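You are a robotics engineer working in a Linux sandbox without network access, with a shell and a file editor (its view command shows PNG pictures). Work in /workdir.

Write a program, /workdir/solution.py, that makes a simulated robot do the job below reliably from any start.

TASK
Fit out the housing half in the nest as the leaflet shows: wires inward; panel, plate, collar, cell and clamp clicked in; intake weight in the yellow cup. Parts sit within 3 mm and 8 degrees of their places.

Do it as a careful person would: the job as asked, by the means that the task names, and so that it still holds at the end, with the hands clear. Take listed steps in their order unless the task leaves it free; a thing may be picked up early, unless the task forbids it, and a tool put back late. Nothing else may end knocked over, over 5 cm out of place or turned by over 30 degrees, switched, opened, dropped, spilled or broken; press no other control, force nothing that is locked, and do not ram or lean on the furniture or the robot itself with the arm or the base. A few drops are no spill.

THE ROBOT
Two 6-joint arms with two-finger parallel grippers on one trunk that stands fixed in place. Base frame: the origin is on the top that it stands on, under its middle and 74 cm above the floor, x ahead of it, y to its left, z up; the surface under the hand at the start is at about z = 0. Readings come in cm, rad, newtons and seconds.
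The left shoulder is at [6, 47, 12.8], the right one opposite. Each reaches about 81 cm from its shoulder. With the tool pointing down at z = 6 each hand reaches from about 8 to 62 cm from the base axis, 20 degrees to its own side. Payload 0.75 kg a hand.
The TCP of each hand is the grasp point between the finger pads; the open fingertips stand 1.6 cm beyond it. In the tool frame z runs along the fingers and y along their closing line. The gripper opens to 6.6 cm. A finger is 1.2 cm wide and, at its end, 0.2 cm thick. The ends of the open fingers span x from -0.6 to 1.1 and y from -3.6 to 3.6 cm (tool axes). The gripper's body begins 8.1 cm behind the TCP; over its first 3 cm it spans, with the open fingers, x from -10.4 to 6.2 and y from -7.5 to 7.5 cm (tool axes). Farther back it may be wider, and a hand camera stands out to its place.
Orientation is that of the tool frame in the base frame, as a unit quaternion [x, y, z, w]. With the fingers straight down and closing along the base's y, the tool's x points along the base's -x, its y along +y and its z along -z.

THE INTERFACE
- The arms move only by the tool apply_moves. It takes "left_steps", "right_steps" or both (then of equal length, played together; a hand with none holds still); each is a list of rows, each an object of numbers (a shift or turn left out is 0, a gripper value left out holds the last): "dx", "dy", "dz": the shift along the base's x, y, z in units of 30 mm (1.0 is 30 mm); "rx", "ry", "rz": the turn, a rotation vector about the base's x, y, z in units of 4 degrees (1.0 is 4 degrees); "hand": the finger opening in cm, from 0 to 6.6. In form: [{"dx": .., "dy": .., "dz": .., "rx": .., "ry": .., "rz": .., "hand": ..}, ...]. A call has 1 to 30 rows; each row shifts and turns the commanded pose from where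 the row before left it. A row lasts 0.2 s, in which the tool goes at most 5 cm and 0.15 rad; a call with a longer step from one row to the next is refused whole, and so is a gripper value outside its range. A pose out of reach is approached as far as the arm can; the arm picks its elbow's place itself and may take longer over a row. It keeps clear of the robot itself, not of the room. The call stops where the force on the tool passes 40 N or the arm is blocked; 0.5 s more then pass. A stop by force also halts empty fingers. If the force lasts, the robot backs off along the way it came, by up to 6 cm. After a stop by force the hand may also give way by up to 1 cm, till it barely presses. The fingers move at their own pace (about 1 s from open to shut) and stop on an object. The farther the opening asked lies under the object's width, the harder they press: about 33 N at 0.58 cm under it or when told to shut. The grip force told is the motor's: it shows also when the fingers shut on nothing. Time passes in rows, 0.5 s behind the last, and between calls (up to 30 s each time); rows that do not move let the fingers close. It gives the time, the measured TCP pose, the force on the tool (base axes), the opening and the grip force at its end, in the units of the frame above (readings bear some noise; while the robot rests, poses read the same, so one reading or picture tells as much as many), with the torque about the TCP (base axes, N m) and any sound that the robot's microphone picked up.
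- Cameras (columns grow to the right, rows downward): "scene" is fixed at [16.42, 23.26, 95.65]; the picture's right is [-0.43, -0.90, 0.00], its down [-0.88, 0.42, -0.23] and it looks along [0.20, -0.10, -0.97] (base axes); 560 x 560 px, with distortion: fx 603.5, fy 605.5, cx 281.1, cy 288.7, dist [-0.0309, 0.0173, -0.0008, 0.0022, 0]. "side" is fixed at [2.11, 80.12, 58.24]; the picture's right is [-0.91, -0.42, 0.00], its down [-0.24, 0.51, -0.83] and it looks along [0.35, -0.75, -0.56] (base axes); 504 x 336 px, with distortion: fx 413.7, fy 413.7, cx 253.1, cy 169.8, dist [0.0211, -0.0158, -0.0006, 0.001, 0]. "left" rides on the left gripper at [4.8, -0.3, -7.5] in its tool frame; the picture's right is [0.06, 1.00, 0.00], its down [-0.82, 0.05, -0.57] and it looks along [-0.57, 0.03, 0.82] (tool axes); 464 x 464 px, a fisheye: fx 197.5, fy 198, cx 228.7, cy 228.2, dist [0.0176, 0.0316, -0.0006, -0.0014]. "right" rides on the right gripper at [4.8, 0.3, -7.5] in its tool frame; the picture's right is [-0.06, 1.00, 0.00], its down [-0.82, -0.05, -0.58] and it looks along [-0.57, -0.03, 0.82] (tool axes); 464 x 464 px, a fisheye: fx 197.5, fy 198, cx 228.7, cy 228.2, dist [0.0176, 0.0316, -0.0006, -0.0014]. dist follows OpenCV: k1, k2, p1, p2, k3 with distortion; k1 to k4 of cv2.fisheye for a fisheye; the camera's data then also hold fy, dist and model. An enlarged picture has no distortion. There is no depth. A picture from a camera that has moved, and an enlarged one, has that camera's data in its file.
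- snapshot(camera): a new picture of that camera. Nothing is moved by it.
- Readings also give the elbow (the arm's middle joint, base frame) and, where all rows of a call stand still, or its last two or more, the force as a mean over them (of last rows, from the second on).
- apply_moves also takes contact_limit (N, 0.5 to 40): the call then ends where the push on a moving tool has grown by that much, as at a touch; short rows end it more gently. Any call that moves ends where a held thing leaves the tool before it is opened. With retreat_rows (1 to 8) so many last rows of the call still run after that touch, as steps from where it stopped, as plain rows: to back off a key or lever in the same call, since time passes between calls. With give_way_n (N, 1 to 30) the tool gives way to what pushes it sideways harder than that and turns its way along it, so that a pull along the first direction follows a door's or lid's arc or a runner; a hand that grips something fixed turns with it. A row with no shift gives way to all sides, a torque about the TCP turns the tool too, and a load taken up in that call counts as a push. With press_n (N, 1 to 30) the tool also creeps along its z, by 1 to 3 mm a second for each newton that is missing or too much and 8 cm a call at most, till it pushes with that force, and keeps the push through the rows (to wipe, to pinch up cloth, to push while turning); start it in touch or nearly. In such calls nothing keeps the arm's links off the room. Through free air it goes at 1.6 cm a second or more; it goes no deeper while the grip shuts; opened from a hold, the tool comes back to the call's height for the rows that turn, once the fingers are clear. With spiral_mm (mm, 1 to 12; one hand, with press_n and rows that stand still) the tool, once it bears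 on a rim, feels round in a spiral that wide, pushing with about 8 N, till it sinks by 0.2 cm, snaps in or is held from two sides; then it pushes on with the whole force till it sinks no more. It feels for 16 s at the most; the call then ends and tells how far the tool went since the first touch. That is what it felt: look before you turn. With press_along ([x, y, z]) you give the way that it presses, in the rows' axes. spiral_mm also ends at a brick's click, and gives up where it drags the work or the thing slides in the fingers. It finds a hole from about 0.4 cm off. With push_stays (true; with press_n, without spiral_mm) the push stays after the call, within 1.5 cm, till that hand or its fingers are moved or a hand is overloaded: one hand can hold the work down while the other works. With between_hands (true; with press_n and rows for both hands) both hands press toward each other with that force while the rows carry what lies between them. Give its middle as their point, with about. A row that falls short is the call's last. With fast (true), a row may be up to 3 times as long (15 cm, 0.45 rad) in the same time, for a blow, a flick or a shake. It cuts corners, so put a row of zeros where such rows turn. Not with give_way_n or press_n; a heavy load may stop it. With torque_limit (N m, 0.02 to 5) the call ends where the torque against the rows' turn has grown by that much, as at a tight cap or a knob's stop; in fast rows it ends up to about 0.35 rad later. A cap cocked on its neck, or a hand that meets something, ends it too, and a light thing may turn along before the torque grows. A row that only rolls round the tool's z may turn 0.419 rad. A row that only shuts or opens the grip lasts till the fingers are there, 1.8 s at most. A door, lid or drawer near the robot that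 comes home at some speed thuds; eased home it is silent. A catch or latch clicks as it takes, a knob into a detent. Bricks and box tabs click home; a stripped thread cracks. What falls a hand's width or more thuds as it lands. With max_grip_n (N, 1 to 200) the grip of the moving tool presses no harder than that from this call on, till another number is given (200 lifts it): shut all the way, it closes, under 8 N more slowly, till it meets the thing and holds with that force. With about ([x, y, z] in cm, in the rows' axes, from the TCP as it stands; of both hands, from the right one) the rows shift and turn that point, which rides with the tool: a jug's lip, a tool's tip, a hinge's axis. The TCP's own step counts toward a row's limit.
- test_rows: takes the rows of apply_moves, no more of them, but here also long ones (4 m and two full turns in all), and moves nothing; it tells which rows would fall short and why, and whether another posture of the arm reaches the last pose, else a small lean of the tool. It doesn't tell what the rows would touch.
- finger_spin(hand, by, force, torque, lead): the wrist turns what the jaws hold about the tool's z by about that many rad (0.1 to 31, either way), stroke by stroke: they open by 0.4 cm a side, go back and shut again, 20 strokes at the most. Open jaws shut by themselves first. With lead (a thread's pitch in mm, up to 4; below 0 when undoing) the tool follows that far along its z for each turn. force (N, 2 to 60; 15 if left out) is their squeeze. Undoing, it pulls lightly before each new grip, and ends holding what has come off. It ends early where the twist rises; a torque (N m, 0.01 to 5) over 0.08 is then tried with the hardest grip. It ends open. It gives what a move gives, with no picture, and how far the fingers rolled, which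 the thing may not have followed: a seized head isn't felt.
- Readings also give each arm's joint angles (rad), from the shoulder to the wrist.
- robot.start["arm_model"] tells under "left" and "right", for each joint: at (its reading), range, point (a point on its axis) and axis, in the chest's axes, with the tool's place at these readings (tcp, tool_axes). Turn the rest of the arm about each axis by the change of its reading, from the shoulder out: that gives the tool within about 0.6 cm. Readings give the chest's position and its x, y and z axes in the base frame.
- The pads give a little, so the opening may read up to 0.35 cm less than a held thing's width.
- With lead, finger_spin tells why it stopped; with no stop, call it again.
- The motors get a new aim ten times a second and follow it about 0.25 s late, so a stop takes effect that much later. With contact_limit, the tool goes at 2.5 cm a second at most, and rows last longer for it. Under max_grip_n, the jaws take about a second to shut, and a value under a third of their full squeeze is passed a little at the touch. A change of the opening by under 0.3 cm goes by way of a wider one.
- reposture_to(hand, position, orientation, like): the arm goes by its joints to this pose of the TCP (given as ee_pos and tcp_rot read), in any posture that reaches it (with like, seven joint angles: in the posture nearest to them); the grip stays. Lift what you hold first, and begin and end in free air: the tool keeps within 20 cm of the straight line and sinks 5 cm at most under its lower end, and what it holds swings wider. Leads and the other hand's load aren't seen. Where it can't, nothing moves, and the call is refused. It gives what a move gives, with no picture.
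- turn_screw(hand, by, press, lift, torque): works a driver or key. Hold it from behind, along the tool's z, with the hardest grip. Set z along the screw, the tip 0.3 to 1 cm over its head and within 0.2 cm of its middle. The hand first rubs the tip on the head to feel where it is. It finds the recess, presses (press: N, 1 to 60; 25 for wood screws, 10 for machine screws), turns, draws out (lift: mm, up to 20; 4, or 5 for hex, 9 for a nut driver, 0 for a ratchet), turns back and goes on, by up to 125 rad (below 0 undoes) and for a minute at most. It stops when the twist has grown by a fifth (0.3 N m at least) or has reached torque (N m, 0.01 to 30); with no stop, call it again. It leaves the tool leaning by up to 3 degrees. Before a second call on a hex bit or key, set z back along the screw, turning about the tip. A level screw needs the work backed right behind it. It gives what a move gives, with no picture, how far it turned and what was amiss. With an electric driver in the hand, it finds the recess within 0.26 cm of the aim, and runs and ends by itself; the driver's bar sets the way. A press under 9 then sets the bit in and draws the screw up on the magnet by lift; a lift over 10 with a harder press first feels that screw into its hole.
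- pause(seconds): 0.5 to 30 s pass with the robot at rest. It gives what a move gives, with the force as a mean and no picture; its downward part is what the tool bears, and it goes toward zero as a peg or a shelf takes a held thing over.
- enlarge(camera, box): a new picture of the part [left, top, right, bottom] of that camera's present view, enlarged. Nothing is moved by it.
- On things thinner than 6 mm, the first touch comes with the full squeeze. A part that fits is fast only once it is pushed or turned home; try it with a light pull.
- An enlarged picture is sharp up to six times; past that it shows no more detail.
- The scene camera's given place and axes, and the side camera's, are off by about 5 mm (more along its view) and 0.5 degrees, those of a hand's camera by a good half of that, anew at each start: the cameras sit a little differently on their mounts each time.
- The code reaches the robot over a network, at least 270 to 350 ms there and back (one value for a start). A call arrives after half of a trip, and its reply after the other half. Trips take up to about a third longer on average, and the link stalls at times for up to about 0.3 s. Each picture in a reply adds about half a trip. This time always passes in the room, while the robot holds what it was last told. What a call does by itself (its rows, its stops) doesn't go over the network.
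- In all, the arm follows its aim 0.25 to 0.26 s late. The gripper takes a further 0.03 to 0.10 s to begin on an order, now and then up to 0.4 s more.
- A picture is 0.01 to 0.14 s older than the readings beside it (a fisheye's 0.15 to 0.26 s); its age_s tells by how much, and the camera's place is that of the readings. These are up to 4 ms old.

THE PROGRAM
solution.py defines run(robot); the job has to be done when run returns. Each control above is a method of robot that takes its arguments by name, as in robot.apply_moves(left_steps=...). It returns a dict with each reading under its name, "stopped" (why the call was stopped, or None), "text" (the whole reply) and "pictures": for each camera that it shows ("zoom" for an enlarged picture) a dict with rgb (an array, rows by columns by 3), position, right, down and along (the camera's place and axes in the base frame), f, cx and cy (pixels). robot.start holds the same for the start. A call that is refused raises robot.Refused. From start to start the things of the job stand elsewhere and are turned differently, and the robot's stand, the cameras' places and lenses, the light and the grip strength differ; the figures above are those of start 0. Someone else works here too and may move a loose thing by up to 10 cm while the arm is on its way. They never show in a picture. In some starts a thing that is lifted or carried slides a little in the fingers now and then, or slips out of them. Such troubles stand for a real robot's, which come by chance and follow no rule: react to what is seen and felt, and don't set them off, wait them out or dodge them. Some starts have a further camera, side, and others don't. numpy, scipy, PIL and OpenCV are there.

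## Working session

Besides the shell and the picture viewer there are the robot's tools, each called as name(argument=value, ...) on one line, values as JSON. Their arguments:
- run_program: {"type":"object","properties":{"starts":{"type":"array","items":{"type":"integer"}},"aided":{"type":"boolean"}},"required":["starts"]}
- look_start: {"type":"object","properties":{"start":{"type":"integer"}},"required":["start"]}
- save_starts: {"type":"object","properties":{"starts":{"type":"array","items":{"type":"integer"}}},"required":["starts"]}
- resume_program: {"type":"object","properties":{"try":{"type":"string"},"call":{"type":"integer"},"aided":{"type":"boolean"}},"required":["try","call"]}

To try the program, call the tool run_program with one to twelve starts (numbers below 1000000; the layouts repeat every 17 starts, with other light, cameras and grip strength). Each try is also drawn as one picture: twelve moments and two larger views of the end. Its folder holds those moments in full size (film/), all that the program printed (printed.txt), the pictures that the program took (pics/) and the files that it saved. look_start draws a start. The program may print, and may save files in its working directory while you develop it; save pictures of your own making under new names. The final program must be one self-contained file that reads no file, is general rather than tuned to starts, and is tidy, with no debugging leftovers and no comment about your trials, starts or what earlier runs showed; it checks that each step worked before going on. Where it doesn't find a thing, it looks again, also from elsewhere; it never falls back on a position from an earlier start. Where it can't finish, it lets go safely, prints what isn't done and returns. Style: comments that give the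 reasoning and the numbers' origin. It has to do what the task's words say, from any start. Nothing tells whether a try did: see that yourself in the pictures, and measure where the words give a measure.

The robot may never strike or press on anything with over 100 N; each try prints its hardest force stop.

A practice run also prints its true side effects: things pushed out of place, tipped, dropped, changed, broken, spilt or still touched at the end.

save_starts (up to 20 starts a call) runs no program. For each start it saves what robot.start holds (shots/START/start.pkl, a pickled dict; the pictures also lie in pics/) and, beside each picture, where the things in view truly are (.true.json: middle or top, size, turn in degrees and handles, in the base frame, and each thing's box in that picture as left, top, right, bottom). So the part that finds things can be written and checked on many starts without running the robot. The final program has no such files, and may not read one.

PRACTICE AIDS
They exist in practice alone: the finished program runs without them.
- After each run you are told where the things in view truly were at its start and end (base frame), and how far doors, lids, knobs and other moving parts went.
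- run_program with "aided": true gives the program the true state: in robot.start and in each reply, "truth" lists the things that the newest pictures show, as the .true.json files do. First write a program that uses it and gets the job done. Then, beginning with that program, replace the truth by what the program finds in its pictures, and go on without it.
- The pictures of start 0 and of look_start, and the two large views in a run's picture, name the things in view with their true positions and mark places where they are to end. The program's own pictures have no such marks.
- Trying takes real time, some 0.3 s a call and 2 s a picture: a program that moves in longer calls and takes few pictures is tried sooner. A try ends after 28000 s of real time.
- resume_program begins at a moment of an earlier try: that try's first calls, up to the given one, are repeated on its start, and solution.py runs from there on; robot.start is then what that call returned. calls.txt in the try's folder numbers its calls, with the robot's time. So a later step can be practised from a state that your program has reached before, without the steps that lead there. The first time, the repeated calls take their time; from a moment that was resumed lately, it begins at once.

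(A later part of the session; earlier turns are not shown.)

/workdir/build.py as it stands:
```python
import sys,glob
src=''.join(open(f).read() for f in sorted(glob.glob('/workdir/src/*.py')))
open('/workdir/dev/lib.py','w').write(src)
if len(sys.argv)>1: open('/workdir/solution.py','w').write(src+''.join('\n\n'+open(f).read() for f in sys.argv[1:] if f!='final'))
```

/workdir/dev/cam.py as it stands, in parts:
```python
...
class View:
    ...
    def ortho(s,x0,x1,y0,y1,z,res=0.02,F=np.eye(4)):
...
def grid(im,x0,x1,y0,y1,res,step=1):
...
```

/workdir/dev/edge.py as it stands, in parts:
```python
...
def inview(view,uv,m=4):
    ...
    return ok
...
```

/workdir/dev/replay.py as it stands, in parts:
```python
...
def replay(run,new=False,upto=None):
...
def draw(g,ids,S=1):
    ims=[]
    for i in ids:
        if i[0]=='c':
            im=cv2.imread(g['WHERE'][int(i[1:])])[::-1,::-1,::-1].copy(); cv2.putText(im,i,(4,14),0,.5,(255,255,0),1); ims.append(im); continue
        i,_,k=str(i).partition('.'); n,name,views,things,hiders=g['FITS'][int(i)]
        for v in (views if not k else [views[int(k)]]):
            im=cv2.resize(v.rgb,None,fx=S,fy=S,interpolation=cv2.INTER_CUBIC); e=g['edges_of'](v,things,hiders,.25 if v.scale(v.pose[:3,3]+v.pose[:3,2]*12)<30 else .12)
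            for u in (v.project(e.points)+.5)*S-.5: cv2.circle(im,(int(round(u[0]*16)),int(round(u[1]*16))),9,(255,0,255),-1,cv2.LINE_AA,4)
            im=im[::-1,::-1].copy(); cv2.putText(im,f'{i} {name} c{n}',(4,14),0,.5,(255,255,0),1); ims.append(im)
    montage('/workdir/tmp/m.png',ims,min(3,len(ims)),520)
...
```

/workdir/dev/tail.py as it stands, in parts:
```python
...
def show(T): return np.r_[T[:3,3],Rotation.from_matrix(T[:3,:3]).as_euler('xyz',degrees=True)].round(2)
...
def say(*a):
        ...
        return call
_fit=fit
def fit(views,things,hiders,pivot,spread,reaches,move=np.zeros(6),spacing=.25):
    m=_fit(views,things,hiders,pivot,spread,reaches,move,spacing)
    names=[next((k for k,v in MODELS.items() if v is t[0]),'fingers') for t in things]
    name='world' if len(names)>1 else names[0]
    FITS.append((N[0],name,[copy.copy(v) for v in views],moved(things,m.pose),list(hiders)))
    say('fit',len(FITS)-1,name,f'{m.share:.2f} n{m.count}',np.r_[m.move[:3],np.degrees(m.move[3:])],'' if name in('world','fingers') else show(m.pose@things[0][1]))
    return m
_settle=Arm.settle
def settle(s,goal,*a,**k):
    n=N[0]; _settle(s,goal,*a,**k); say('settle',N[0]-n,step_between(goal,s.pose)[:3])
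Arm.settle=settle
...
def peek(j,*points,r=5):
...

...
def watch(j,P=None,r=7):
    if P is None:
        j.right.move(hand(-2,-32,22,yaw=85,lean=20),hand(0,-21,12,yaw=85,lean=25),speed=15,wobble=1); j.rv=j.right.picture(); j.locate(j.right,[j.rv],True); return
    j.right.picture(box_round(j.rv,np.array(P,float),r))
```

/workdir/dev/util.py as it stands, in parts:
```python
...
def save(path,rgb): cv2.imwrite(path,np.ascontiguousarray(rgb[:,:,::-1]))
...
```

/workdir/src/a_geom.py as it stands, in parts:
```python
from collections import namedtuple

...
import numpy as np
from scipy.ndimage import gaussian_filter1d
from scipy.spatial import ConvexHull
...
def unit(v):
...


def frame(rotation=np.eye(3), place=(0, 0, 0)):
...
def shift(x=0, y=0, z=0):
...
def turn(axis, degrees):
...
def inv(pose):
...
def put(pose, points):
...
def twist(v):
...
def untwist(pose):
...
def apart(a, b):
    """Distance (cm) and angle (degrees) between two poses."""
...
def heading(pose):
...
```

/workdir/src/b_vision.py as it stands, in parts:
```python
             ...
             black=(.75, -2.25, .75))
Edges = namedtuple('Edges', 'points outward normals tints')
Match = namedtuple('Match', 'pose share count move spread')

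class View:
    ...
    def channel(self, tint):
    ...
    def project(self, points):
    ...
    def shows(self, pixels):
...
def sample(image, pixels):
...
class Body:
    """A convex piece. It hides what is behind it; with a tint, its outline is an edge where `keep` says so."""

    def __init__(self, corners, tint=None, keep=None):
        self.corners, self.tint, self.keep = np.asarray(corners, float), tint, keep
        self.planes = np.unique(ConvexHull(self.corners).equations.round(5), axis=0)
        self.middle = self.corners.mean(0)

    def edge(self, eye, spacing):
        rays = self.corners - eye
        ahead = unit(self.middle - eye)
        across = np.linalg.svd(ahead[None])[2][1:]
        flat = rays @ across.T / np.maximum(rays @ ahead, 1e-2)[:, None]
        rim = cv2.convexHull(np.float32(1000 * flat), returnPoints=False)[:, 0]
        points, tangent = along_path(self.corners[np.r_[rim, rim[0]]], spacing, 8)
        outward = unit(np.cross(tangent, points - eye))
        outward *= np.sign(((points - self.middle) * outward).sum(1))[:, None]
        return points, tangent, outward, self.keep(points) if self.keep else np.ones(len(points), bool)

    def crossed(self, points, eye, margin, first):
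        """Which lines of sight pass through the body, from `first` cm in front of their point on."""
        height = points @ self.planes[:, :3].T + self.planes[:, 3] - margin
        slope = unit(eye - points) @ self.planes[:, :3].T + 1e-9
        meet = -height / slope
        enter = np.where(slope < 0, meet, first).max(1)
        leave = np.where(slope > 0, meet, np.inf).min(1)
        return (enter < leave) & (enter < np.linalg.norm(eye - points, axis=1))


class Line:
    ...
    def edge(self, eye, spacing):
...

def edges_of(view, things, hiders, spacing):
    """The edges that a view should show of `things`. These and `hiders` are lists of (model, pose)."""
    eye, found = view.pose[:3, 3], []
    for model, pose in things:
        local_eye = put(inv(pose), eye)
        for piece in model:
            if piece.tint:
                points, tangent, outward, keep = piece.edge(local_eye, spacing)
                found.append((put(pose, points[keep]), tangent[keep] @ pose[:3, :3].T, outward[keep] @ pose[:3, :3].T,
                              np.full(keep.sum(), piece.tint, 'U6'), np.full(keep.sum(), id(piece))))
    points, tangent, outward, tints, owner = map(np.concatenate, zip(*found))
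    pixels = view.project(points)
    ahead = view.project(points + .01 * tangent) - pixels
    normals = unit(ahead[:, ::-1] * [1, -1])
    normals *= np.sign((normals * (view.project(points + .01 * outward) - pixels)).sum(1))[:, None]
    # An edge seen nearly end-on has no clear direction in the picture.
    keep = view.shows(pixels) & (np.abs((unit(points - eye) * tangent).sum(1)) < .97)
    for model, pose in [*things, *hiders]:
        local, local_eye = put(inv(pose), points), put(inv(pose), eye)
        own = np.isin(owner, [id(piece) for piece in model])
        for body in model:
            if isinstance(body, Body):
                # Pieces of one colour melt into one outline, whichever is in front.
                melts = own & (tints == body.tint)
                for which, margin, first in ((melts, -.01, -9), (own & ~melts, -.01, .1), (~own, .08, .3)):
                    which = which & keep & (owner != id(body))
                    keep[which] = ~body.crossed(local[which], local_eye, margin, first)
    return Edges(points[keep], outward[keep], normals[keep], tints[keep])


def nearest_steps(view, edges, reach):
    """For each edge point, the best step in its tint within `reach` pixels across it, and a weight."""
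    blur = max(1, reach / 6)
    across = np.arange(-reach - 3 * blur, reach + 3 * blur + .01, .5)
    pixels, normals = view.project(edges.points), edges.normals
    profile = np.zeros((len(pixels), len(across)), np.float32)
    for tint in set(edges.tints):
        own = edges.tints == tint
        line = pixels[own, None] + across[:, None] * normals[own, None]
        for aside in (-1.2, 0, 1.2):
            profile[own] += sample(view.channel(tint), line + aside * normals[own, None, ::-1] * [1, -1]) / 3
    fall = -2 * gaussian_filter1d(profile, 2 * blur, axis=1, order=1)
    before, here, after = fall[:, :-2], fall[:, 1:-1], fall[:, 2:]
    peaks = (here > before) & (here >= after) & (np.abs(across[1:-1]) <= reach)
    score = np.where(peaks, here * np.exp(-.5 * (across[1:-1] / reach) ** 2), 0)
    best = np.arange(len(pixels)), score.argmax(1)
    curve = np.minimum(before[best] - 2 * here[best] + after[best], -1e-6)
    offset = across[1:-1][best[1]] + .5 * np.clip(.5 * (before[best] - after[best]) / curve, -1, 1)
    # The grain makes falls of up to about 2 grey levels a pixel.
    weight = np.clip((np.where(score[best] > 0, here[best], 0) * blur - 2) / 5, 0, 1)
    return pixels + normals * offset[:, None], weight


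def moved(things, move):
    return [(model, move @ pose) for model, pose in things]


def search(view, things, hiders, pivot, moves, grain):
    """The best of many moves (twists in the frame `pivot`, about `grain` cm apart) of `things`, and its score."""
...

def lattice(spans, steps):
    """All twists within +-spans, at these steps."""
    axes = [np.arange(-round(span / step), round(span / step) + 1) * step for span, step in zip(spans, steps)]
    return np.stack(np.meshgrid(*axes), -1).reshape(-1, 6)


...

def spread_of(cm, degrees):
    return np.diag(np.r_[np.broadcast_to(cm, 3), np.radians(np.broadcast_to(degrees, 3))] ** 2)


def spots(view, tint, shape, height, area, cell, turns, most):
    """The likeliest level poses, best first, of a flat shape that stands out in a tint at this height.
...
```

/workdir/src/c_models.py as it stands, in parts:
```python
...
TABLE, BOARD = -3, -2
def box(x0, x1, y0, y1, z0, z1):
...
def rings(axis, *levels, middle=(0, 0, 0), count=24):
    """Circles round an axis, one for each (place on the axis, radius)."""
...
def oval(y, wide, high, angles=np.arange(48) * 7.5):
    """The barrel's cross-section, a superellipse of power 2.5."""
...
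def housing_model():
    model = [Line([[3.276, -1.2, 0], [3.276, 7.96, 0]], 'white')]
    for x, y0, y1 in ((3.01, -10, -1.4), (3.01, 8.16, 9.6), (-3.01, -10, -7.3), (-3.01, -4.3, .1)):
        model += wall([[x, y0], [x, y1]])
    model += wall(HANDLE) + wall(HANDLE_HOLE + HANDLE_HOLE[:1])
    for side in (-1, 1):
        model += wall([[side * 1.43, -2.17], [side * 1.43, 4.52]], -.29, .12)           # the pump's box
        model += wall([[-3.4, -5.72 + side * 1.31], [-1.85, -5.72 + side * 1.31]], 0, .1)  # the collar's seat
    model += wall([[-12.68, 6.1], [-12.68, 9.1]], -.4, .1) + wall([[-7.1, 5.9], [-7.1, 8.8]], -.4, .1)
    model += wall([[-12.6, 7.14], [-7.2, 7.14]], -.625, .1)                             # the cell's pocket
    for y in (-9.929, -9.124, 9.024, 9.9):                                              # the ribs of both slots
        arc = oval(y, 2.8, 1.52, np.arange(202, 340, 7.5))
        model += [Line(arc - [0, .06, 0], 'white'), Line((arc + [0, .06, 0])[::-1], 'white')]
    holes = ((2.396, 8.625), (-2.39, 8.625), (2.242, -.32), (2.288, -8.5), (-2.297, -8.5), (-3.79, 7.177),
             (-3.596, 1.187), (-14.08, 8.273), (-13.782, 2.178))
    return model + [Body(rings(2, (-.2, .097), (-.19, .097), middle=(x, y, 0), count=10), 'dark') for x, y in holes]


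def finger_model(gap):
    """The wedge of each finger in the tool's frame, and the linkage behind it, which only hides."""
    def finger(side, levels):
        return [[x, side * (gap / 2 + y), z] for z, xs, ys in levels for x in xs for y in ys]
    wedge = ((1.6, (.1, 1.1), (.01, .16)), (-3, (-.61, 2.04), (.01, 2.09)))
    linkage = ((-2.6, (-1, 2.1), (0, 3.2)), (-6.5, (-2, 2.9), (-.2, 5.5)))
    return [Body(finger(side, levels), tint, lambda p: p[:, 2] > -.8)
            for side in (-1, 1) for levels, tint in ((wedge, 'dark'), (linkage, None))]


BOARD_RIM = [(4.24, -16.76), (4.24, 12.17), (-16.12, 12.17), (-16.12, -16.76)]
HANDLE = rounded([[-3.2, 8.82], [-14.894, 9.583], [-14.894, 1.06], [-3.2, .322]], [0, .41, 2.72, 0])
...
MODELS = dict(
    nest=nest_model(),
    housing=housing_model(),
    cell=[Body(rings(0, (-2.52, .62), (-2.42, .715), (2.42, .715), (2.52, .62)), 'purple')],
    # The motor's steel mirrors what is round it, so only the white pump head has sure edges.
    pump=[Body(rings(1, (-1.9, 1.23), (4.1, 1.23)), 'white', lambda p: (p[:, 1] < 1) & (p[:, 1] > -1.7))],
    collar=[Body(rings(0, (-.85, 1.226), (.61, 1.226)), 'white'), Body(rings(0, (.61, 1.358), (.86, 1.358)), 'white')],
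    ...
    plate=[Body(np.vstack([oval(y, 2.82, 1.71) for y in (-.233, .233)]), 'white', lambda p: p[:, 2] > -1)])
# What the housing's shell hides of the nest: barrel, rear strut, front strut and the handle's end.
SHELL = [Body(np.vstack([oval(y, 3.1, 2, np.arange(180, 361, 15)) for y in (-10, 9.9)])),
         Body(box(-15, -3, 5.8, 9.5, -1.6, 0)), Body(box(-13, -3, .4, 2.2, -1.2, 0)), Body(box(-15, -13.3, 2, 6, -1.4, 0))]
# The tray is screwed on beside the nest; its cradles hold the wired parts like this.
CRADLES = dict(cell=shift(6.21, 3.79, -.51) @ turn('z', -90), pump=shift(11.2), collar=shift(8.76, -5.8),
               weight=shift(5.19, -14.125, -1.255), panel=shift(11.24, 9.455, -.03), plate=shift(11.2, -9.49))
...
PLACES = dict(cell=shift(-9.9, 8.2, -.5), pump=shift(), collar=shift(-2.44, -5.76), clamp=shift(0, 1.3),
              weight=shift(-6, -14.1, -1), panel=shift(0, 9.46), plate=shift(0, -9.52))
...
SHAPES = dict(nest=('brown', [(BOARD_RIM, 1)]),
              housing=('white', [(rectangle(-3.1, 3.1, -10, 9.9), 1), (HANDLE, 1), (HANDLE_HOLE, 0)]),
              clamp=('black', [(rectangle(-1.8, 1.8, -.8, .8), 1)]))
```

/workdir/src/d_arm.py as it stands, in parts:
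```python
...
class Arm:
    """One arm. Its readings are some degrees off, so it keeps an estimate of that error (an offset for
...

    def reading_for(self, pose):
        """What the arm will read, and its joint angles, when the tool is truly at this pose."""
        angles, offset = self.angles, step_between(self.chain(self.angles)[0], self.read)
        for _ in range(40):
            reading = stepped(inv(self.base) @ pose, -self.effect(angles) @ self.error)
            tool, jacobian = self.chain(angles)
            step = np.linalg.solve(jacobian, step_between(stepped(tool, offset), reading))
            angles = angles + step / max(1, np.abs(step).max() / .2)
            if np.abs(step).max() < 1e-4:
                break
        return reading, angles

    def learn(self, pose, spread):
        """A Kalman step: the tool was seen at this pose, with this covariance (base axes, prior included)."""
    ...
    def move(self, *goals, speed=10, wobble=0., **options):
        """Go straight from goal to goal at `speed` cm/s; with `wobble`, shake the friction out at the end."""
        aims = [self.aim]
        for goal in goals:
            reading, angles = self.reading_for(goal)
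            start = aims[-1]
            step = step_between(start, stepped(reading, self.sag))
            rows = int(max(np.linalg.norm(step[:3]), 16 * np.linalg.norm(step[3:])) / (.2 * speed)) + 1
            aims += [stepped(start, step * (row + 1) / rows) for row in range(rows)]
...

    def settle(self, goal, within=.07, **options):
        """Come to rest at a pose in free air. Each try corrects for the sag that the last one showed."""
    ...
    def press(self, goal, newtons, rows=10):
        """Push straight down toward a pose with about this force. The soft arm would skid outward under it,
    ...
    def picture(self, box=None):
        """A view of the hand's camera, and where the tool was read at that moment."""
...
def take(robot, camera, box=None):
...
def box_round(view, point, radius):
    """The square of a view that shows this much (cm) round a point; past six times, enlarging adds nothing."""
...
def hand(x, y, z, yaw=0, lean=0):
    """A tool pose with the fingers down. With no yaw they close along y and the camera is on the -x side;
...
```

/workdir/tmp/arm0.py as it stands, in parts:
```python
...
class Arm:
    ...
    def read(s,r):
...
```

```bash
cd /workdir; python3 - <<'E'
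s=open('src/b_vision.py').read()
s=s.replace("""Edges = namedtuple('Edges', 'points outward normals tints')
Match = namedtuple('Match', 'pose share count move spread')""","""Edges = namedtuple('Edges', 'points normals tints names')
# The things named may move together, by a twist in the frame `pivot` that has the covariance `spread`.
Freedom = namedtuple('Freedom', 'names pivot spread')
Match = namedtuple('Match', 'poses shares counts moves spreads')""")
s=s.replace('''With a tint, its outline''','''With a tint, its outline''')
s=s.replace('''    """A convex piece. It hides what is behind it; with a tint, its outline is an edge where `keep` says so."""

    def __init__(self, corners, tint=None, keep=None):
        self.corners, self.tint, self.keep = np.asarray(corners, float), tint, keep''','''    """A convex piece. With a tint, its outline is an edge where `keep` says so. It hides what is behind it
    (if it is hollow, only the edges of the nest)."""

    def __init__(self, corners, tint=None, keep=None, hollow=False):
        self.corners, self.tint, self.keep, self.hollow = np.asarray(corners, float), tint, keep, hollow''')
a=s.index('def edges_of'); b=s.index('def nearest_steps')
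s=s[:a]+'''def edges_of(view, poses, hiders, spacing):
    """The edges that a view should show of the things at these poses, about `spacing` pixels apart.
    `hiders` lists further (model, pose) that only stand in the way."""
    eye, found = view.pose[:3, 3], []
    for name, pose in poses.items():
        local_eye = put(inv(pose), eye)
        for piece in MODELS[name]:
            if piece.tint:
                distance = np.linalg.norm(piece.corners - local_eye, axis=1).mean()
                points, tangent, outward, keep = piece.edge(local_eye, spacing * distance / view.focal[0])
                found.append((put(pose, points[keep]), tangent[keep] @ pose[:3, :3].T, outward[keep] @ pose[:3, :3].T,
                              *(np.full(keep.sum(), label) for label in (piece.tint, name, id(piece)))))
    found = [np.concatenate(column) for column in zip(*found)]
    # An edge seen nearly end-on has no clear direction in the picture.
    keep = view.shows(view.project(found[0])) & (np.abs((unit(found[0] - eye) * found[1]).sum(1)) < .97)
    points, tangent, outward, tints, names, owner = (column[keep] for column in found)
    pixels, keep = view.project(points), np.ones(len(points), bool)
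    normals = unit((view.project(points + .01 * tangent) - pixels)[:, ::-1] * [1, -1])
    normals *= np.sign((normals * (view.project(points + .01 * outward) - pixels)).sum(1))[:, None]
    for name, model, pose in [(n, MODELS[n], p) for n, p in poses.items()] + [('', *hider) for hider in hiders]:
        local, local_eye, own = put(inv(pose), points), put(inv(pose), eye), names == name
        for body in model:
            if isinstance(body, Body):
                # Pieces of one colour melt into one outline, whichever is in front.
                melts = own & (tints == body.tint)
                for which, margin, first in ((melts, -.01, -9), (own & ~melts, -.01, .1), (~own, .08, .3)):
                    which = which & keep & (names == 'nest' if body.hollow else owner != id(body))
                    if which.any():
                        keep[which] = ~body.crossed(local[which], local_eye, margin, first)
    return Edges(points[keep], normals[keep], tints[keep], names[keep])


'''+s[b:]
a=s.index('def moved'); b=s.index('def lattice')
s=s[:a]+'''def search(view, poses, hiders, pivot, moves, grain):
    """The best of many moves (twists in the frame `pivot`, about `grain` cm apart) of these things, and its score."""
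    width = max(1, grain * view.scale([pose[:3, 3] for pose in poses.values()]))
    edges = edges_of(view, poses, hiders, 1.5 * width)
    if len(edges.points) < 5:
        return np.zeros(6), 0
    turns = Rotation.from_rotvec(moves[:, 3:]).as_matrix()
    score, stride = np.zeros(len(moves)), len(edges.points) // 300 + 1
    for tint in set(edges.tints[::stride]):
        own = np.flatnonzero(edges.tints[::stride] == tint) * stride
        image = cv2.GaussianBlur(view.channel(tint), (0, 0), .5 * width)
        local = put(inv(pivot), edges.points[own])
        pixels = view.project(put(pivot, local @ turns.transpose(0, 2, 1) + moves[:, None, :3]))
        aside = .8 * width * edges.normals[own]
        # Clipped, so that many fair edges count for more than a few glaring ones.
        score += np.clip(sample(image, pixels - aside) - sample(image, pixels + aside), -25, 25).sum(1)
    return moves[score.argmax()], score.max() * stride / len(edges.points)


'''+s[b:]
a=s.index('def fit'); b=s.index('def spread_of')
s=s[:a]+'''def fit(views, poses, hiders, freedoms, reaches, moves=None):
    """Move the things, as their freedoms allow, till their edges lie on those of the views. `reaches` are the
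    ever shorter distances (cm) at which edges are sought. A thing's share is that of its edges that agree."""
    def placed(moves):
        now = dict(poses)
        for (names, pivot, _), move in zip(freedoms, moves):
            now.update({name: pivot @ twist(move) @ inv(pivot) @ now[name] for name in names})
        return now

    moves = np.zeros((len(freedoms), 6)) if moves is None else np.array(moves)
    stiffness = block_diag(*(np.linalg.inv(freedom.spread) for freedom in freedoms))
    for reach in reaches:
        then, marks = placed(moves), []
        for view in views:
            edges = edges_of(view, then, hiders, 4)
            if len(edges.points):
                scale = view.scale(edges.points)
                pixels = np.clip(reach * scale, 2, 30)
                marks.append((view, edges, scale, pixels, *nearest_steps(view, edges, pixels)))
        for _ in range(3):
            now, information, pull = placed(moves), stiffness.copy(), stiffness @ moves.ravel()
            agreeing, expected = Counter(), Counter()
            for view, edges, scale, pixels, hits, weight in marks:
                points = edges.points.copy()
                for name in poses:
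                    points[edges.names == name] = put(now[name] @ inv(then[name]), points[edges.names == name])
                miss, *nudged = (((view.project(points + d) - hits) * edges.normals).sum(1) for d in 1e-3 * np.eye(4, 3, -1))
                rise = (np.transpose(nudged) - miss[:, None]) / 1e-3
                slope = np.hstack([part @ pivot[:3, :3] * np.isin(edges.names, list(names))[:, None]
                                   for names, pivot, _ in freedoms for part in (rise, np.cross(points - pivot[:3, 3], rise))])
                # Edges are good to half a pixel, models to 0.2 mm; neighbours on an edge err together.
                noise = max(np.hypot(.5, .02 * scale), pixels / 3)
                trust = .3 * weight / (1 + (miss / noise) ** 2) ** 2 / noise ** 2
                information += slope.T * trust @ slope
                pull += slope.T @ (trust * miss)
                agreeing.update(edges.names[(weight > .2) & (np.abs(miss) < np.hypot(1, .05 * scale))])
                expected.update(edges.names)
            moves = moves - np.linalg.solve(information, pull).reshape(-1, 6)
    spread = np.linalg.inv(information)
    return Match(placed(moves), {name: agreeing[name] / max(expected[name], 1) for name in poses}, agreeing, moves,
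                 [spread[i:i + 6, i:i + 6] for i in range(0, len(spread), 6)])


def fit_one(views, name, pose, hiders, spread, reaches):
    """One thing's pose and share; the spread is in its own frame."""
    match = fit(views, {name: pose}, hiders, [Freedom([name], pose, spread)], reaches)
    return match.poses[name], match.shares[name]


'''+s[b:]
open('src/b_vision.py','w').write(s)
s=open('src/a_geom.py').read()
s=s.replace("import namedtuple","import Counter, namedtuple").replace("from scipy.ndimage","from scipy.linalg import block_diag\nfrom scipy.ndimage")
open('src/a_geom.py','w').write(s)
s=open('src/c_models.py').read()
a=s.index("# What the housing's shell"); b=s.index("# The tray is screwed")
s=s[:a]+s[b:]
s=s.replace("""    return model + [Body(rings(2, (-.2, .097), (-.19, .097), middle=(x, y, 0), count=10), 'dark') for x, y in holes]""","""    model += [Body(rings(2, (-.2, .097), (-.19, .097), middle=(x, y, 0), count=10), 'dark') for x, y in holes]
    shell = (np.vstack([oval(y, 3.1, 2, np.arange(180, 361, 15)) for y in (-10, 9.9)]),
             box(-15, -3, 5.8, 9.5, -1.6, 0), box(-13, -3, .4, 2.2, -1.2, 0), box(-15, -13.3, 2, 6, -1.4, 0))
    return model + [Body(corners, hollow=True) for corners in shell]""")
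a=s.index("def finger_model"); b=s.index("BOARD_RIM = ")
s=s[:a]+'''def finger_model(side):
    """A finger of the shut gripper in the tool's frame: its wedge, and the linkage behind it, which only hides."""
    wedge = ((1.6, (.1, 1.1), (.01, .16)), (-3, (-.61, 2.04), (.01, 2.09)))
    linkage = ((-2.6, (-1, 2.1), (0, 3.2)), (-6.5, (-2, 2.9), (-.2, 5.5)))
    return [Body([[x, side * y, z] for z, xs, ys in levels for x in xs for y in ys], tint, lambda p: p[:, 2] > -.8)
            for levels, tint in ((wedge, 'dark'), (linkage, None))]


'''+s[b:]
s=s.replace("    housing=housing_model(),\n","    housing=housing_model(),\n    finger=finger_model(1),\n    thumb=finger_model(-1),\n")
open('src/c_models.py','w').write(s)
s=open('src/d_arm.py').read()
s=s.replace("16 * np.linalg.norm(step[3:])","22 * np.linalg.norm(step[3:])")
s=s.replace("""    def reading_for""","""    def finger_poses(self, tool):
        return dict(finger=tool @ shift(y=self.gap / 2), thumb=tool @ shift(y=-self.gap / 2))

    def reading_for""")
open('src/d_arm.py','w').write(s)
E
cat > src/e_job.py <<'E'


# ---------------------------------------------------------------- the job
class Trouble(Exception):
    """A step did not work out."""


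# The middle of the fingertips' ends in the tool's frame.
TIP = shift(.3, 0, 1.6)
BENCH = (-30, 25, -35, 50)


class Job:
    def __init__(self, robot):
        self.robot = robot
        self.left, self.right = Arm(robot, 'left'), Arm(robot, 'right')
        self.poses = {}      # where each resting thing was last seen
        self.inside = set()  # the parts that rest in the housing
        self.held = None     # the name of the thing in the hand
        self.in_hand = None  # and its pose in the tool's frame

    # ------------------------------------------------------------ looking
    def find_nest(self):
        view = take(self.robot, 'scene')
        spot = spots(view, *SHAPES['nest'], 1, (5, 60, -45, 60), .5, range(0, 180, 5), 1)[0] @ shift(z=-BOARD)
        ways = spot, spot @ shift(*2 * np.mean(BOARD_RIM, 0)) @ turn('z', 180)
        seen, share = max((fit_one([view], 'nest', pose, [], spread_of([1, 1, .7], [.5, .5, 3]), (1.2, .6, .3, .2))
                           for pose in ways), key=lambda result: result[1])
        if share < .6:
            raise Trouble('the nest is not in sight')
        # What tilts the nest or lifts it off the table is the camera's own error.
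        self.scene_pose = inv(seen) @ view.told
        ray = unit(seen[:3, 3] - view.told[:3, 3])
        place = seen[:3, 3] + ray * (-TABLE - seen[2, 3]) / ray[2]
        self.left.base = self.right.base = inv(shift(*place) @ turn('z', heading(seen)))
        self.poses = dict(nest=np.eye(4), **CRADLES)

    def scene(self, point=None, radius=0):
        """The scene camera's view; with a point, the part round it, enlarged."""
        if point is None:
            self.wide = view = take(self.robot, 'scene')
        else:
            view = take(self.robot, 'scene', box_round(self.wide, point, radius))
        view.pose = self.scene_pose
        return view

    def find_housing(self):
        view = self.scene()
        pose = spots(view, *SHAPES['housing'], -1.5, BENCH, .4, range(0, 360, 5), 1)[0] @ shift(z=.5)
        self.poses['housing'], share = fit_one([view], 'housing', pose, [], spread_of([1, 1, .4], [1, 2, 3]), (.6, .3, .2))
        return share > .45

    def look(self, arm, focus=None, radius=3.5, spread=spread_of(.25, 4)):
        """Take pictures from the hand, and learn from them where the hand, the housing and the held thing are.
        The thing in `focus` is enlarged and measured too. Returns the share of each thing's edges that agree."""
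        views = [arm.picture()]
        shares = self.locate(arm, views, {}, coarse=True)
        if focus:
            pose = arm.pose @ self.in_hand if focus == self.held else self.poses[focus]
            views.append(arm.picture(box_round(views[0], pose[:3, 3], radius)))
            arm.doubt[6:, 6:] += spread_of(.05, .2)
            shares = self.locate(arm, views, {focus: spread})
        return shares

    def locate(self, arm, views, loose, coarse=False):
        tool, poses = arm.pose, dict(self.poses)
        hiders = [(MODELS[name], pose) for name, pose in arm.finger_poses(tool).items()]
        for view in views:
            view.pose = tool @ arm.mount
        if self.held:
            poses[self.held] = tool @ self.in_hand
            loose = {self.held: spread_of(.2, 3), **loose}
        freedoms = [Freedom([name], poses[name], spread) for name, spread in loose.items() if name != 'housing']
        # The housing is light and has play in the nest, so it may always have slid a little.
        freedoms.append(Freedom(['housing', *self.inside], poses['housing'], loose.get('housing', spread_of([.15, .15, .04], [.3, .3, 1]))))
        effect = arm.effect(arm.angles)
        prior = effect @ arm.doubt @ effect.T
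        # An error of the hand shows as a move of all that rests, the other way.
        pivot = frame(arm.base[:3, :3], tool[:3, 3])
        freedoms.append(Freedom(list(self.poses), pivot, prior))
        moves, reaches = np.zeros((len(freedoms), 6)), (.4, .25, .12, .07)
        if coarse:
            # Any such error looks much like a turn of the camera, so only turns are tried.
            span, eye = np.clip(3 * np.sqrt(np.trace(prior[3:, 3:]) / 3) + .02, .04, .16), views[0].pose
            turns = lattice([0, 0, 0, span, span, .6 * span], [1, 1, 1, .016, .016, .03])
            carried = [(MODELS[self.held], poses[self.held])] if self.held else []
            turned, _ = search(views[0], self.poses, hiders + carried, eye, turns, .35)
            moves[-1], reaches = untwist(inv(pivot) @ eye @ twist(turned) @ inv(eye) @ pivot), (.7, .45, .3, .15, .1)
        match = fit(views, poses, hiders, freedoms, reaches, moves)
        back = inv(match.poses['nest'])
        arm.learn(back @ tool, match.spreads[-1])
        self.poses = {name: back @ match.poses[name] for name in self.poses}
        if self.held:
            self.in_hand = inv(tool) @ match.poses[self.held]
        for view in views:
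            view.pose = arm.pose @ arm.mount
        return match.shares

    def calibrate(self, arm):
        """The camera sits some 3 mm off its told place. The black fingers over the brown board show by how much."""
        for gap in (6.6, 3):
            arm.fingers(gap)
            view = arm.picture()
            view.pose = arm.mount
            view = arm.picture(box_round(view, TIP[:3, 3], 4.8))
            view.pose = pivot = arm.mount
            fingers = arm.finger_poses(np.eye(4))
            move, _ = search(view, fingers, [], pivot, lattice([.8, .8, .9, 0, 0, 0], [.1, .1, .3, 1, 1, 1]), .12)
            match = fit([view], fingers, [], [Freedom(fingers, pivot, spread_of(.5, .05))], (.25, .12, .06, .04), [move])
            if min(match.shares.values()) > .6:
                arm.mount = pivot @ inv(twist(match.moves[0]))
                return
        raise Trouble('the fingers are not in sight')

    # ------------------------------------------------------------ the steps
    def begin(self):
        # Beside its own shoulder each arm is out of the scene camera's way.
        self.right.move(hand(22, -32, 30), speed=15)
        self.left.move(hand(16, 64, 30, yaw=60), speed=15)
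        self.find_nest()
        self.find_housing()
        arm = self.left
        arm.move(hand(-8, 15, 22), hand(-8, -3, 8), speed=15, wobble=1.3)
        self.calibrate(arm)
        self.look(arm)

    def grab(self, name, squeeze=0):
        self.left.fingers(squeeze)
        self.held, self.in_hand = name, inv(self.left.pose) @ self.poses.pop(name)

    def let_go(self, wider=.8):
        arm = self.left
        self.poses[self.held], self.held = arm.pose @ self.in_hand, None
        arm.fingers(arm.gap + wider)

    def seat_housing(self):
        arm = self.left
        grip = hand(-7.5, 1.27, -1.1) @ inv(TIP)
        arm.move(shift(z=8) @ self.poses['housing'] @ grip, wobble=1.3, hand=4.)
        for height in (2.5, 2.5):
            self.look(arm)
            arm.settle(shift(z=height) @ self.poses['housing'] @ grip, .2)
        arm.move(self.poses['housing'] @ grip, speed=4, wobble=1)
        self.grab('housing')
        arm.move(shift(z=7) @ arm.pose, speed=6)
        arm.move(shift(z=6) @ grip, shift(z=3) @ grip, wobble=1.3)
        for height in (2.2, 1.5):
            self.look(arm)
            arm.settle(shift(z=height) @ inv(self.in_hand), .12)
        arm.move(inv(self.in_hand), speed=3, wobble=1)
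        self.let_go(2)
        arm.move(shift(z=6) @ arm.pose, speed=6, wobble=1.3)
        self.look(arm)

    def pick(self, name, grip, opening, heights=(3, 2), radius=3.5, squeeze=0):
        arm = self.left
        arm.move(shift(z=heights[0] + 3) @ self.poses[name] @ grip, shift(z=heights[0]) @ self.poses[name] @ grip, wobble=1.3, hand=opening)
        for height in heights[1:]:
            self.look(arm, name, radius)
            arm.settle(shift(z=height) @ self.poses[name] @ grip, .12)
        arm.move(self.poses[name] @ grip, speed=3, wobble=1)
        self.grab(name, squeeze)

    def bring(self, name, heights, radius=3.5):
        arm = self.left
        for height in heights:
            self.look(arm, name, radius, spread_of(.15, 4))
            arm.settle(shift(z=height) @ self.poses['housing'] @ PLACES[name] @ inv(self.in_hand))
E
python3 - <<'E'
s=open('/workdir/dev/tail.py').read()
a=s.index('_fit=fit'); b=s.index('_settle=')
s=s[:a]+'''_fit=fit
def fit(views,poses,hiders,freedoms,reaches,moves=None):
    m=_fit(views,poses,hiders,freedoms,reaches,moves)
    FITS.append((N[0],','.join(list(f.names)[0] for f in freedoms),[copy.copy(v) for v in views],dict(m.poses),list(hiders)))
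    back=inv(m.poses['nest']) if len(poses)>1 and 'nest' in poses else np.eye(4); out=[]
    for f,v in zip(freedoms,m.moves):
        n=list(f.names)[0]
        out.append(f"{n} {m.shares[n]:.2f}/{m.counts[n]} "+str(np.r_[v[:3],np.degrees(v[3:])].round(2) if n in('nest','finger') else show(back@m.poses[n])))
    say('fit',len(FITS)-1,f'v{len(views)}',' | '.join(out))
    return m
'''+s[b:]
s=s.replace("j.locate(j.right,[j.rv],True)","j.rv.pose=j.right.pose@j.right.mount")
open('/workdir/dev/tail.py','w').write(s)
s=open('/workdir/dev/replay.py').read()
s=s.replace("g['edges_of'](v,things,hiders,.25 if v.scale(v.pose[:3,3]+v.pose[:3,2]*12)<30 else .12)","g['edges_of'](v,things,hiders,4)").replace(",9,(255,0,255)",",16,(255,0,255)")
open('/workdir/dev/replay.py','w').write(s)
E
cat > tmp/main.py <<'E'
def cell(j):
    a=j.left
    a.move(shift(z=4)@a.pose)
    j.pick('cell',hand(0,0,-.4)@inv(TIP),3.2,(3,1.5))
    a.move(shift(z=5)@a.pose,speed=5)
    g=j.poses['housing']@PLACES['cell']@inv(j.in_hand)
    a.move(shift(z=5)@g,shift(z=2.5)@g,wobble=1.3,speed=6)
    j.bring('cell',(1.8,1.05))
    j.let_go(.5); j.inside.add('cell'); a.move(shift(z=1.5)@a.pose,speed=4,wobble=1); j.poses['cell']=j.poses['housing']@PLACES['cell']@shift(z=.45)
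    j.look(a,'cell')
    a.fingers(.8)
    g=j.poses['housing']@PLACES['cell']@hand(0,0,.6)@inv(TIP)
    a.settle(shift(z=.7)@g,.1)
    for f in (10,16,24):
        if a.press(g,f): break
    a.move(shift(z=2.5)@g,speed=4); a.fingers(4)
    j.poses['cell']=j.poses['housing']@PLACES['cell']
    j.look(a,'cell')
    say('cell in housing',show(inv(j.poses['housing'])@j.poses['cell']))
def main(robot):
    j=Job(robot); j.begin(); j.seat_housing(); a=j.left
    cell(j)
    watch(j)
    a.move(shift(z=5)@a.pose)
    j.pick('pump',hand(0,1.2,-.4,yaw=-90)@inv(TIP),4.2,(3.5,2),radius=4.5)
    p=a.pose; j.poses.pop('collar'); j.poses.pop('weight')
    for d in ([0,0,2],[0,0,5],[-5.6,0,5],[-11.2,0,5],[-11.2,0,2.5]):
        a.move(shift(*d)@p,speed=4); watch(j,np.array([7,-6,-1])+np.array(d)*[1,1,.5],9)
    a.move(shift(-11.2,0,2.5)@p,wobble=1.3)
    j.bring('pump',(1.5,.3),radius=4.5)
    j.let_go(.8); a.move(shift(z=3)@a.pose,speed=4,wobble=1); watch(j,[-1,-6,0],6)
    j.look(a,'pump',4.5)
    j.right.move(hand(-5,-35,22)); a.move(hand(-10,30,20)); j.scene(); peek(j,(0,-7,0),(3,6,0),r=9)
E
sed -i 's/cut -c1-200/sed "s\/\\.\\([] ]\\)\/\\1\/g; s\/-0\\([] ]\\)\/0\\1\/g" | cut -c1-230/' L; python3 build.py dev/tail.py tmp/main.py; time ./R 014 --new --log | sed 's/  */ /g' | head -14 | cut -c1-200
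```

```text
 3 fit 0 v1 nest 0.95/305 [-0.14 -0.46 -0.35 0.33 0.16 0.07]
 3 fit 1 v1 nest 0.48/155 [ 0.2 0.47 -0.31 -0.33 0.14 0.18]
 4 fit 2 v1 housing 0.60/176 [ 9.63 23.32 -0.81 -0.11 -1.06 7.6 ]
 7 fingers left 6.6 -> 6.59 0.1 tip [-8.52 -2.65 6. 0.46 0.11 0.16]
 9 fit 3 v1 finger 0.95/59 [ 0.09 0.33 0.28 -0. 0. -0.01]
 10 fit 4 v1 housing 0.60/30 [ 9.55 23.25 -0.82 -0.14 -1.19 8.14] | nest 0.93/279 [-0.01 -1.76 0.33 -2.06 -1.54 -1.2 ]
 13 fit 5 v1 housing 0.79/243 [ 9.59 23.39 -0.83 -0.2 -1.33 7.62] | nest 0.88/63 [-0.42 -0.04 -0.33 0.21 -0. -0.07]
 14 settle 1 [-0.14 0.06 0.1 ]
real	0m6.258s
user	0m5.752s
sys	0m0.330s
```

run_program(starts=[0], aided=true)

```text
start 0: the program ran to its end; ended at 337 s after 115 calls; force stops 0; side effects: none; picture: runs/015_start0/film.png
truly, at the start (base frame, cm): bare housing half middle [39.3, 32.5, 0.8], turned -82.0 degrees; leaded pump middle [46.7, 9.7, 3.0], turned -90.0 degrees; piped intake weight middle [40.7, -3.6, 1.7], turned 90.0 degrees; leaded switch panel middle [46.7, 19.4, 3.0], turned -90.0 degrees; leaded lamp plate middle [46.7, 0.5, 3.0], turned -90.0 degrees; leaded battery cell middle [41.7, 13.8, 2.5], turned -180.0 degrees; piped bottle collar middle [44.3, 4.2, 3.0], turned -90.0 degrees; pump clamp middle [19.4, 30.8, 1.3], turned -78.0 degrees; crank case middle [35.5, -13.5, 3.6], turned -90.0 degrees; diaphragm holder middle [27.0, -16.5, 0.7], turned -90.0 degrees; short intake tube middle [41.2, 1.4, 2.0]; large motor middle [44.0, -13.5, 3.2], turned -90.0 degrees; red cell wire middle [43.4, 12.2, 1.7]; black cell wire middle [43.6, 11.7, 1.7]; wobble plate middle [37.0, -21.5, 0.9], turned -90.0 degrees; short feed tube middle [46.9, 5.0, 3.3]
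truly, at the end (base frame, cm): bare housing half middle [29.5, 9.9, 2.0], turned -90.0 degrees; leaded pump middle [35.0, 9.7, 3.6], turned -94.0 degrees; piped intake weight middle [36.2, -4.2, 2.0], turned 72.0 degrees; leaded switch panel middle [46.8, 19.4, 3.0], turned -93.0 degrees; leaded lamp plate middle [46.7, 0.5, 3.0], turned -90.0 degrees; leaded battery cell middle [25.5, 18.2, 2.5], turned -89.0 degrees; piped bottle collar middle [35.4, 3.9, 3.0], turned -103.0 degrees; pump clamp middle [19.4, 30.8, 1.3], turned -78.0 degrees; wobble plate middle [37.0, -21.5, 0.9], turned -90.0 degrees; diaphragm holder middle [27.0, -16.5, 0.7], turned -90.0 degrees; crank case middle [35.5, -13.5, 3.6], turned -90.0 degrees; large motor middle [44.0, -13.5, 3.2], turned -90.0 degrees; brass cam middle [45.0, -21.5, 0.6], turned -90.0 degrees; red cell wire middle [37.3, 17.6, 2.8]; black cell wire middle [37.6, 16.6, 2.8]; short intake tube middle [37.3, 0.6, 2.8]
```

```bash
cd /workdir; ./L 24 | grep -v "v1 "; grep -n "enlarge" $(ls -d runs/* | tail -1)/calls.txt | tail -14 | cut -d: -f1 | tr '\n' ' '
```

```text
 24 settle 1 [-0.02 0.07 0.04]
 27 settle 2 [-0.01 -0.08 -0.08]
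 29 fingers left 3.38 -> 3.41 0.0 tip [-7.62 1.26 -0.89 -0.29 0.16 -2.4]
 36 fit 11 v2 cell 0.94/245 [6.28 3.77 -0.49 0.76 0.54 -90.06] | housing 0.82/197 [0.35 -0.02 0.23 -0.45 -0.23 0.04] | nest 0.62/125 [-0.02 -0.02 0.01 0.06 0.01 0.01]
 39 settle 3 [-0.06 0.03 -0.03]
 41 fingers left 0 -> 1.32 32.8 tip [6.26 3.86 -0.77 1.04 0.46 -89.93]
 46 fit 13 v2 cell 0.96/159 [-9.31 8.08 2.24 -1.22 -3.26 -0.13] | housing 0.93/429 [0.28 -0.04 0.21 -0.53 -0.49 -0.11] | nest 0.84/135 [0.01 0.01 0.02 -0.06 0.04 0]
 50 settle 4 [0.04 -0.08 0.06]
 52 fit 15 v2 cell 0.96/157 [-9.54 8.04 1.39 -0.68 -0.76 0.06] | housing 0.93/457 [0.27 -0.05 0.21 -0.56 -0.59 -0.17] | nest 0.86/128 [0 0.02 0.01 -0.05 -0.01 0]
 55 settle 3 [0.02 -0.06 0.01]
 56 fingers left 1.82 -> 1.83 0.0 tip [-9.49 8.09 0.43 0.39 0.38 0.24]
 59 fit 17 v2 cell 0.94/247 [-9.44 8.19 0.03 -0.33 -4.14 3.14] | housing 0.92/585 [0.27 -0.03 0.22 -0.7 -0.59 -0.19] | nest 0.84/132 [0 0.02 0.01 -0.09 0 0]
 60 fingers left 0.8 -> 0.83 0.1 tip [-9.46 8.03 2.01 0.19 0.08 0.28]
 64 settle 4 [0.09 0 0.18]
 65 TEXT None heard: snap
 65 press 10 True off [-0.02 0.08 -0.16] F [3 -5 8.2]
 67 fingers left 4 -> 4.02 0.0 tip [-9.59 8.34 2.23 -0.05 -0.14 -0.07]
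 69 fit 19 v2 cell 0.91/227 [-9.61 8.52 -0.78 0.62 0.21 -0.34] | housing 0.90/704 [-0.15 0.09 0.21 -0.96 -0.54 -1.5] | nest 0.91/150 [0.02 0.01 0.02 -0.14 0.1 0]
 69 cell in housing [-9.68 8.19 -0.76 1.59 0.73 1.17]
 77 fit 21 v2 pump 0.98/83 [11.21 0 0.35 0 -0.4 -0.12] | housing 0.68/78 [-0.1 0.14 0.2 -0.92 -0.56 -1.35] | nest 0.96/51 [0.05 0 0 0.05 0.06 0.16]
 80 settle 3 [-0.02 -0.08 0.06]
 82 fingers left 0 -> 2.29 32.8 tip [11.18 1.39 0.02 0.57 0.22 -90.31]
 95 fit 23 v2 pump 0.49/28 [0 -0.22 3.01 0.18 -0.23 0.08] | housing 0.78/432 [-0.21 0.04 0.15 -0.54 -0.3 -2.08] | nest 0.83/177 [-0.01 0.02 0.01 -0.13 -0.03 -0.08]
 99 settle 4 [-0.04 -0.01 -0.01]
101 fit 25 v2 pump 0.81/46 [-0.32 -0.06 1.64 -0.03 -1.4 -2.05] | housing 0.82/394 [-0.2 0.05 0.09 -0.22 -0.16 -2.09] | nest 0.85/111 [0 -0.01 -0.01 0.02 0.05 0.04]
105 settle 4 [0.01 -0.08 -0.06]
106 fingers left 3.09 -> 3.09 0.1 tip [-0.15 1.36 0.01 0.06 -0.93 -91.85]
110 fit 27 v2 pump 0.54/45 [-0.43 -0.02 0.3 -0.11 -0.55 -3.66] | housing 0.86/492 [-0.08 -0.01 0.06 -0.07 0.07 -0.12] | nest 0.81/153 [0.03 0.01 -0.01 -0.02 0.07 0.02]
59 69 77 84 86 88 90 92 95 101 108 110 114 115 
```

```bash
cd /workdir; ./R . c84 c86 c88 c90 c92 c108 25.1 c114 c115; python3 - <<'E'
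import cv2
im=cv2.imread('/workdir/tmp/m.png'); cv2.imwrite('/workdir/tmp/m.png',cv2.resize(im,None,fx=.85,fy=.85,interpolation=cv2.INTER_AREA))
E
```

```text
(no output)
```

View /workdir/tmp/m.png

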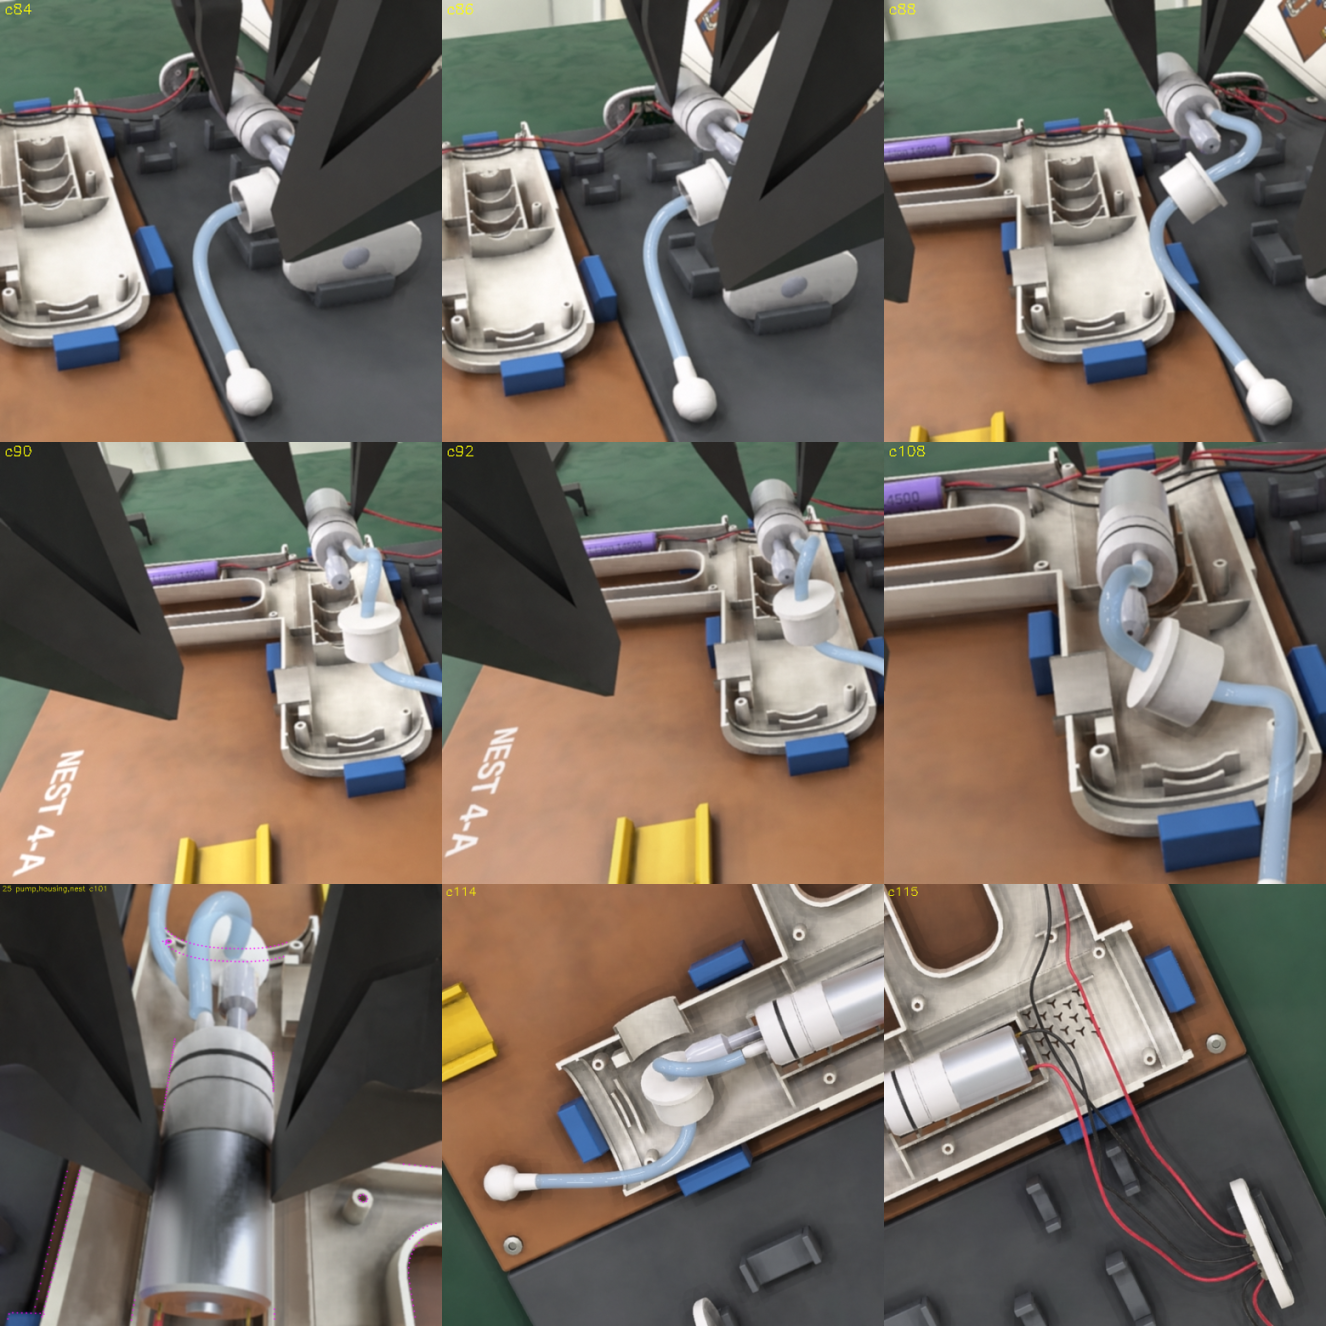

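```bash
cd /workdir
cat > tmp/t3.py <<'E'
import sys,pickle; sys.path.insert(0,'dev')
from m_nest import *
p,views=pickle.load(open('tmp/views2.pkl','rb'))
c=[]
for v in views:
    uv=v.project([[46.7,9,3]]); d=np.array([46.7,9,3])-v.T[:3,3]
    if inview(v,uv,60)[0] and v.model is None: c.append((v.f[0]/np.linalg.norm(d),-unit(d)[2],v))
print([(round(a),round(b,2)) for a,b,_ in c])
v=max((x for x in c if x[1]>.9),key=lambda x:x[0])[2]
F=frame(p=(35.5,10,3))
a=grid(v.ortho(6,14,-8,5,1.0,.01,F),6,14,-8,5,.01)
save('tmp/m.png',a)
E
python3 tmp/t3.py
```

```text
[(12, np.float64(0.94)), (25, np.float64(0.94)), (25, np.float64(0.94)), (20, np.float64(0.8)), (20, np.float64(0.74)), (11, np.float64(0.61)), (18, np.float64(0.75)), (19, np.float64(0.75)), (12, np.float64(0.98)), (26, np.float64(0.98)), (26, np.float64(0.98)), (20, np.float64(0.81)), (19, np.float64(0.77)), (20, np.float64(0.77)), (21, np.float64(0.74)), (12, np.float64(0.91)), (25, np.float64(0.91)), (25, np.float64(0.91)), (20, np.float64(0.77)), (20, np.float64(0.75)), (19, np.float64(0.74)), (19, np.float64(0.74)), (26, np.float64(0.51)), (18, np.float64(0.95)), (35, np.float64(0.95))]
```

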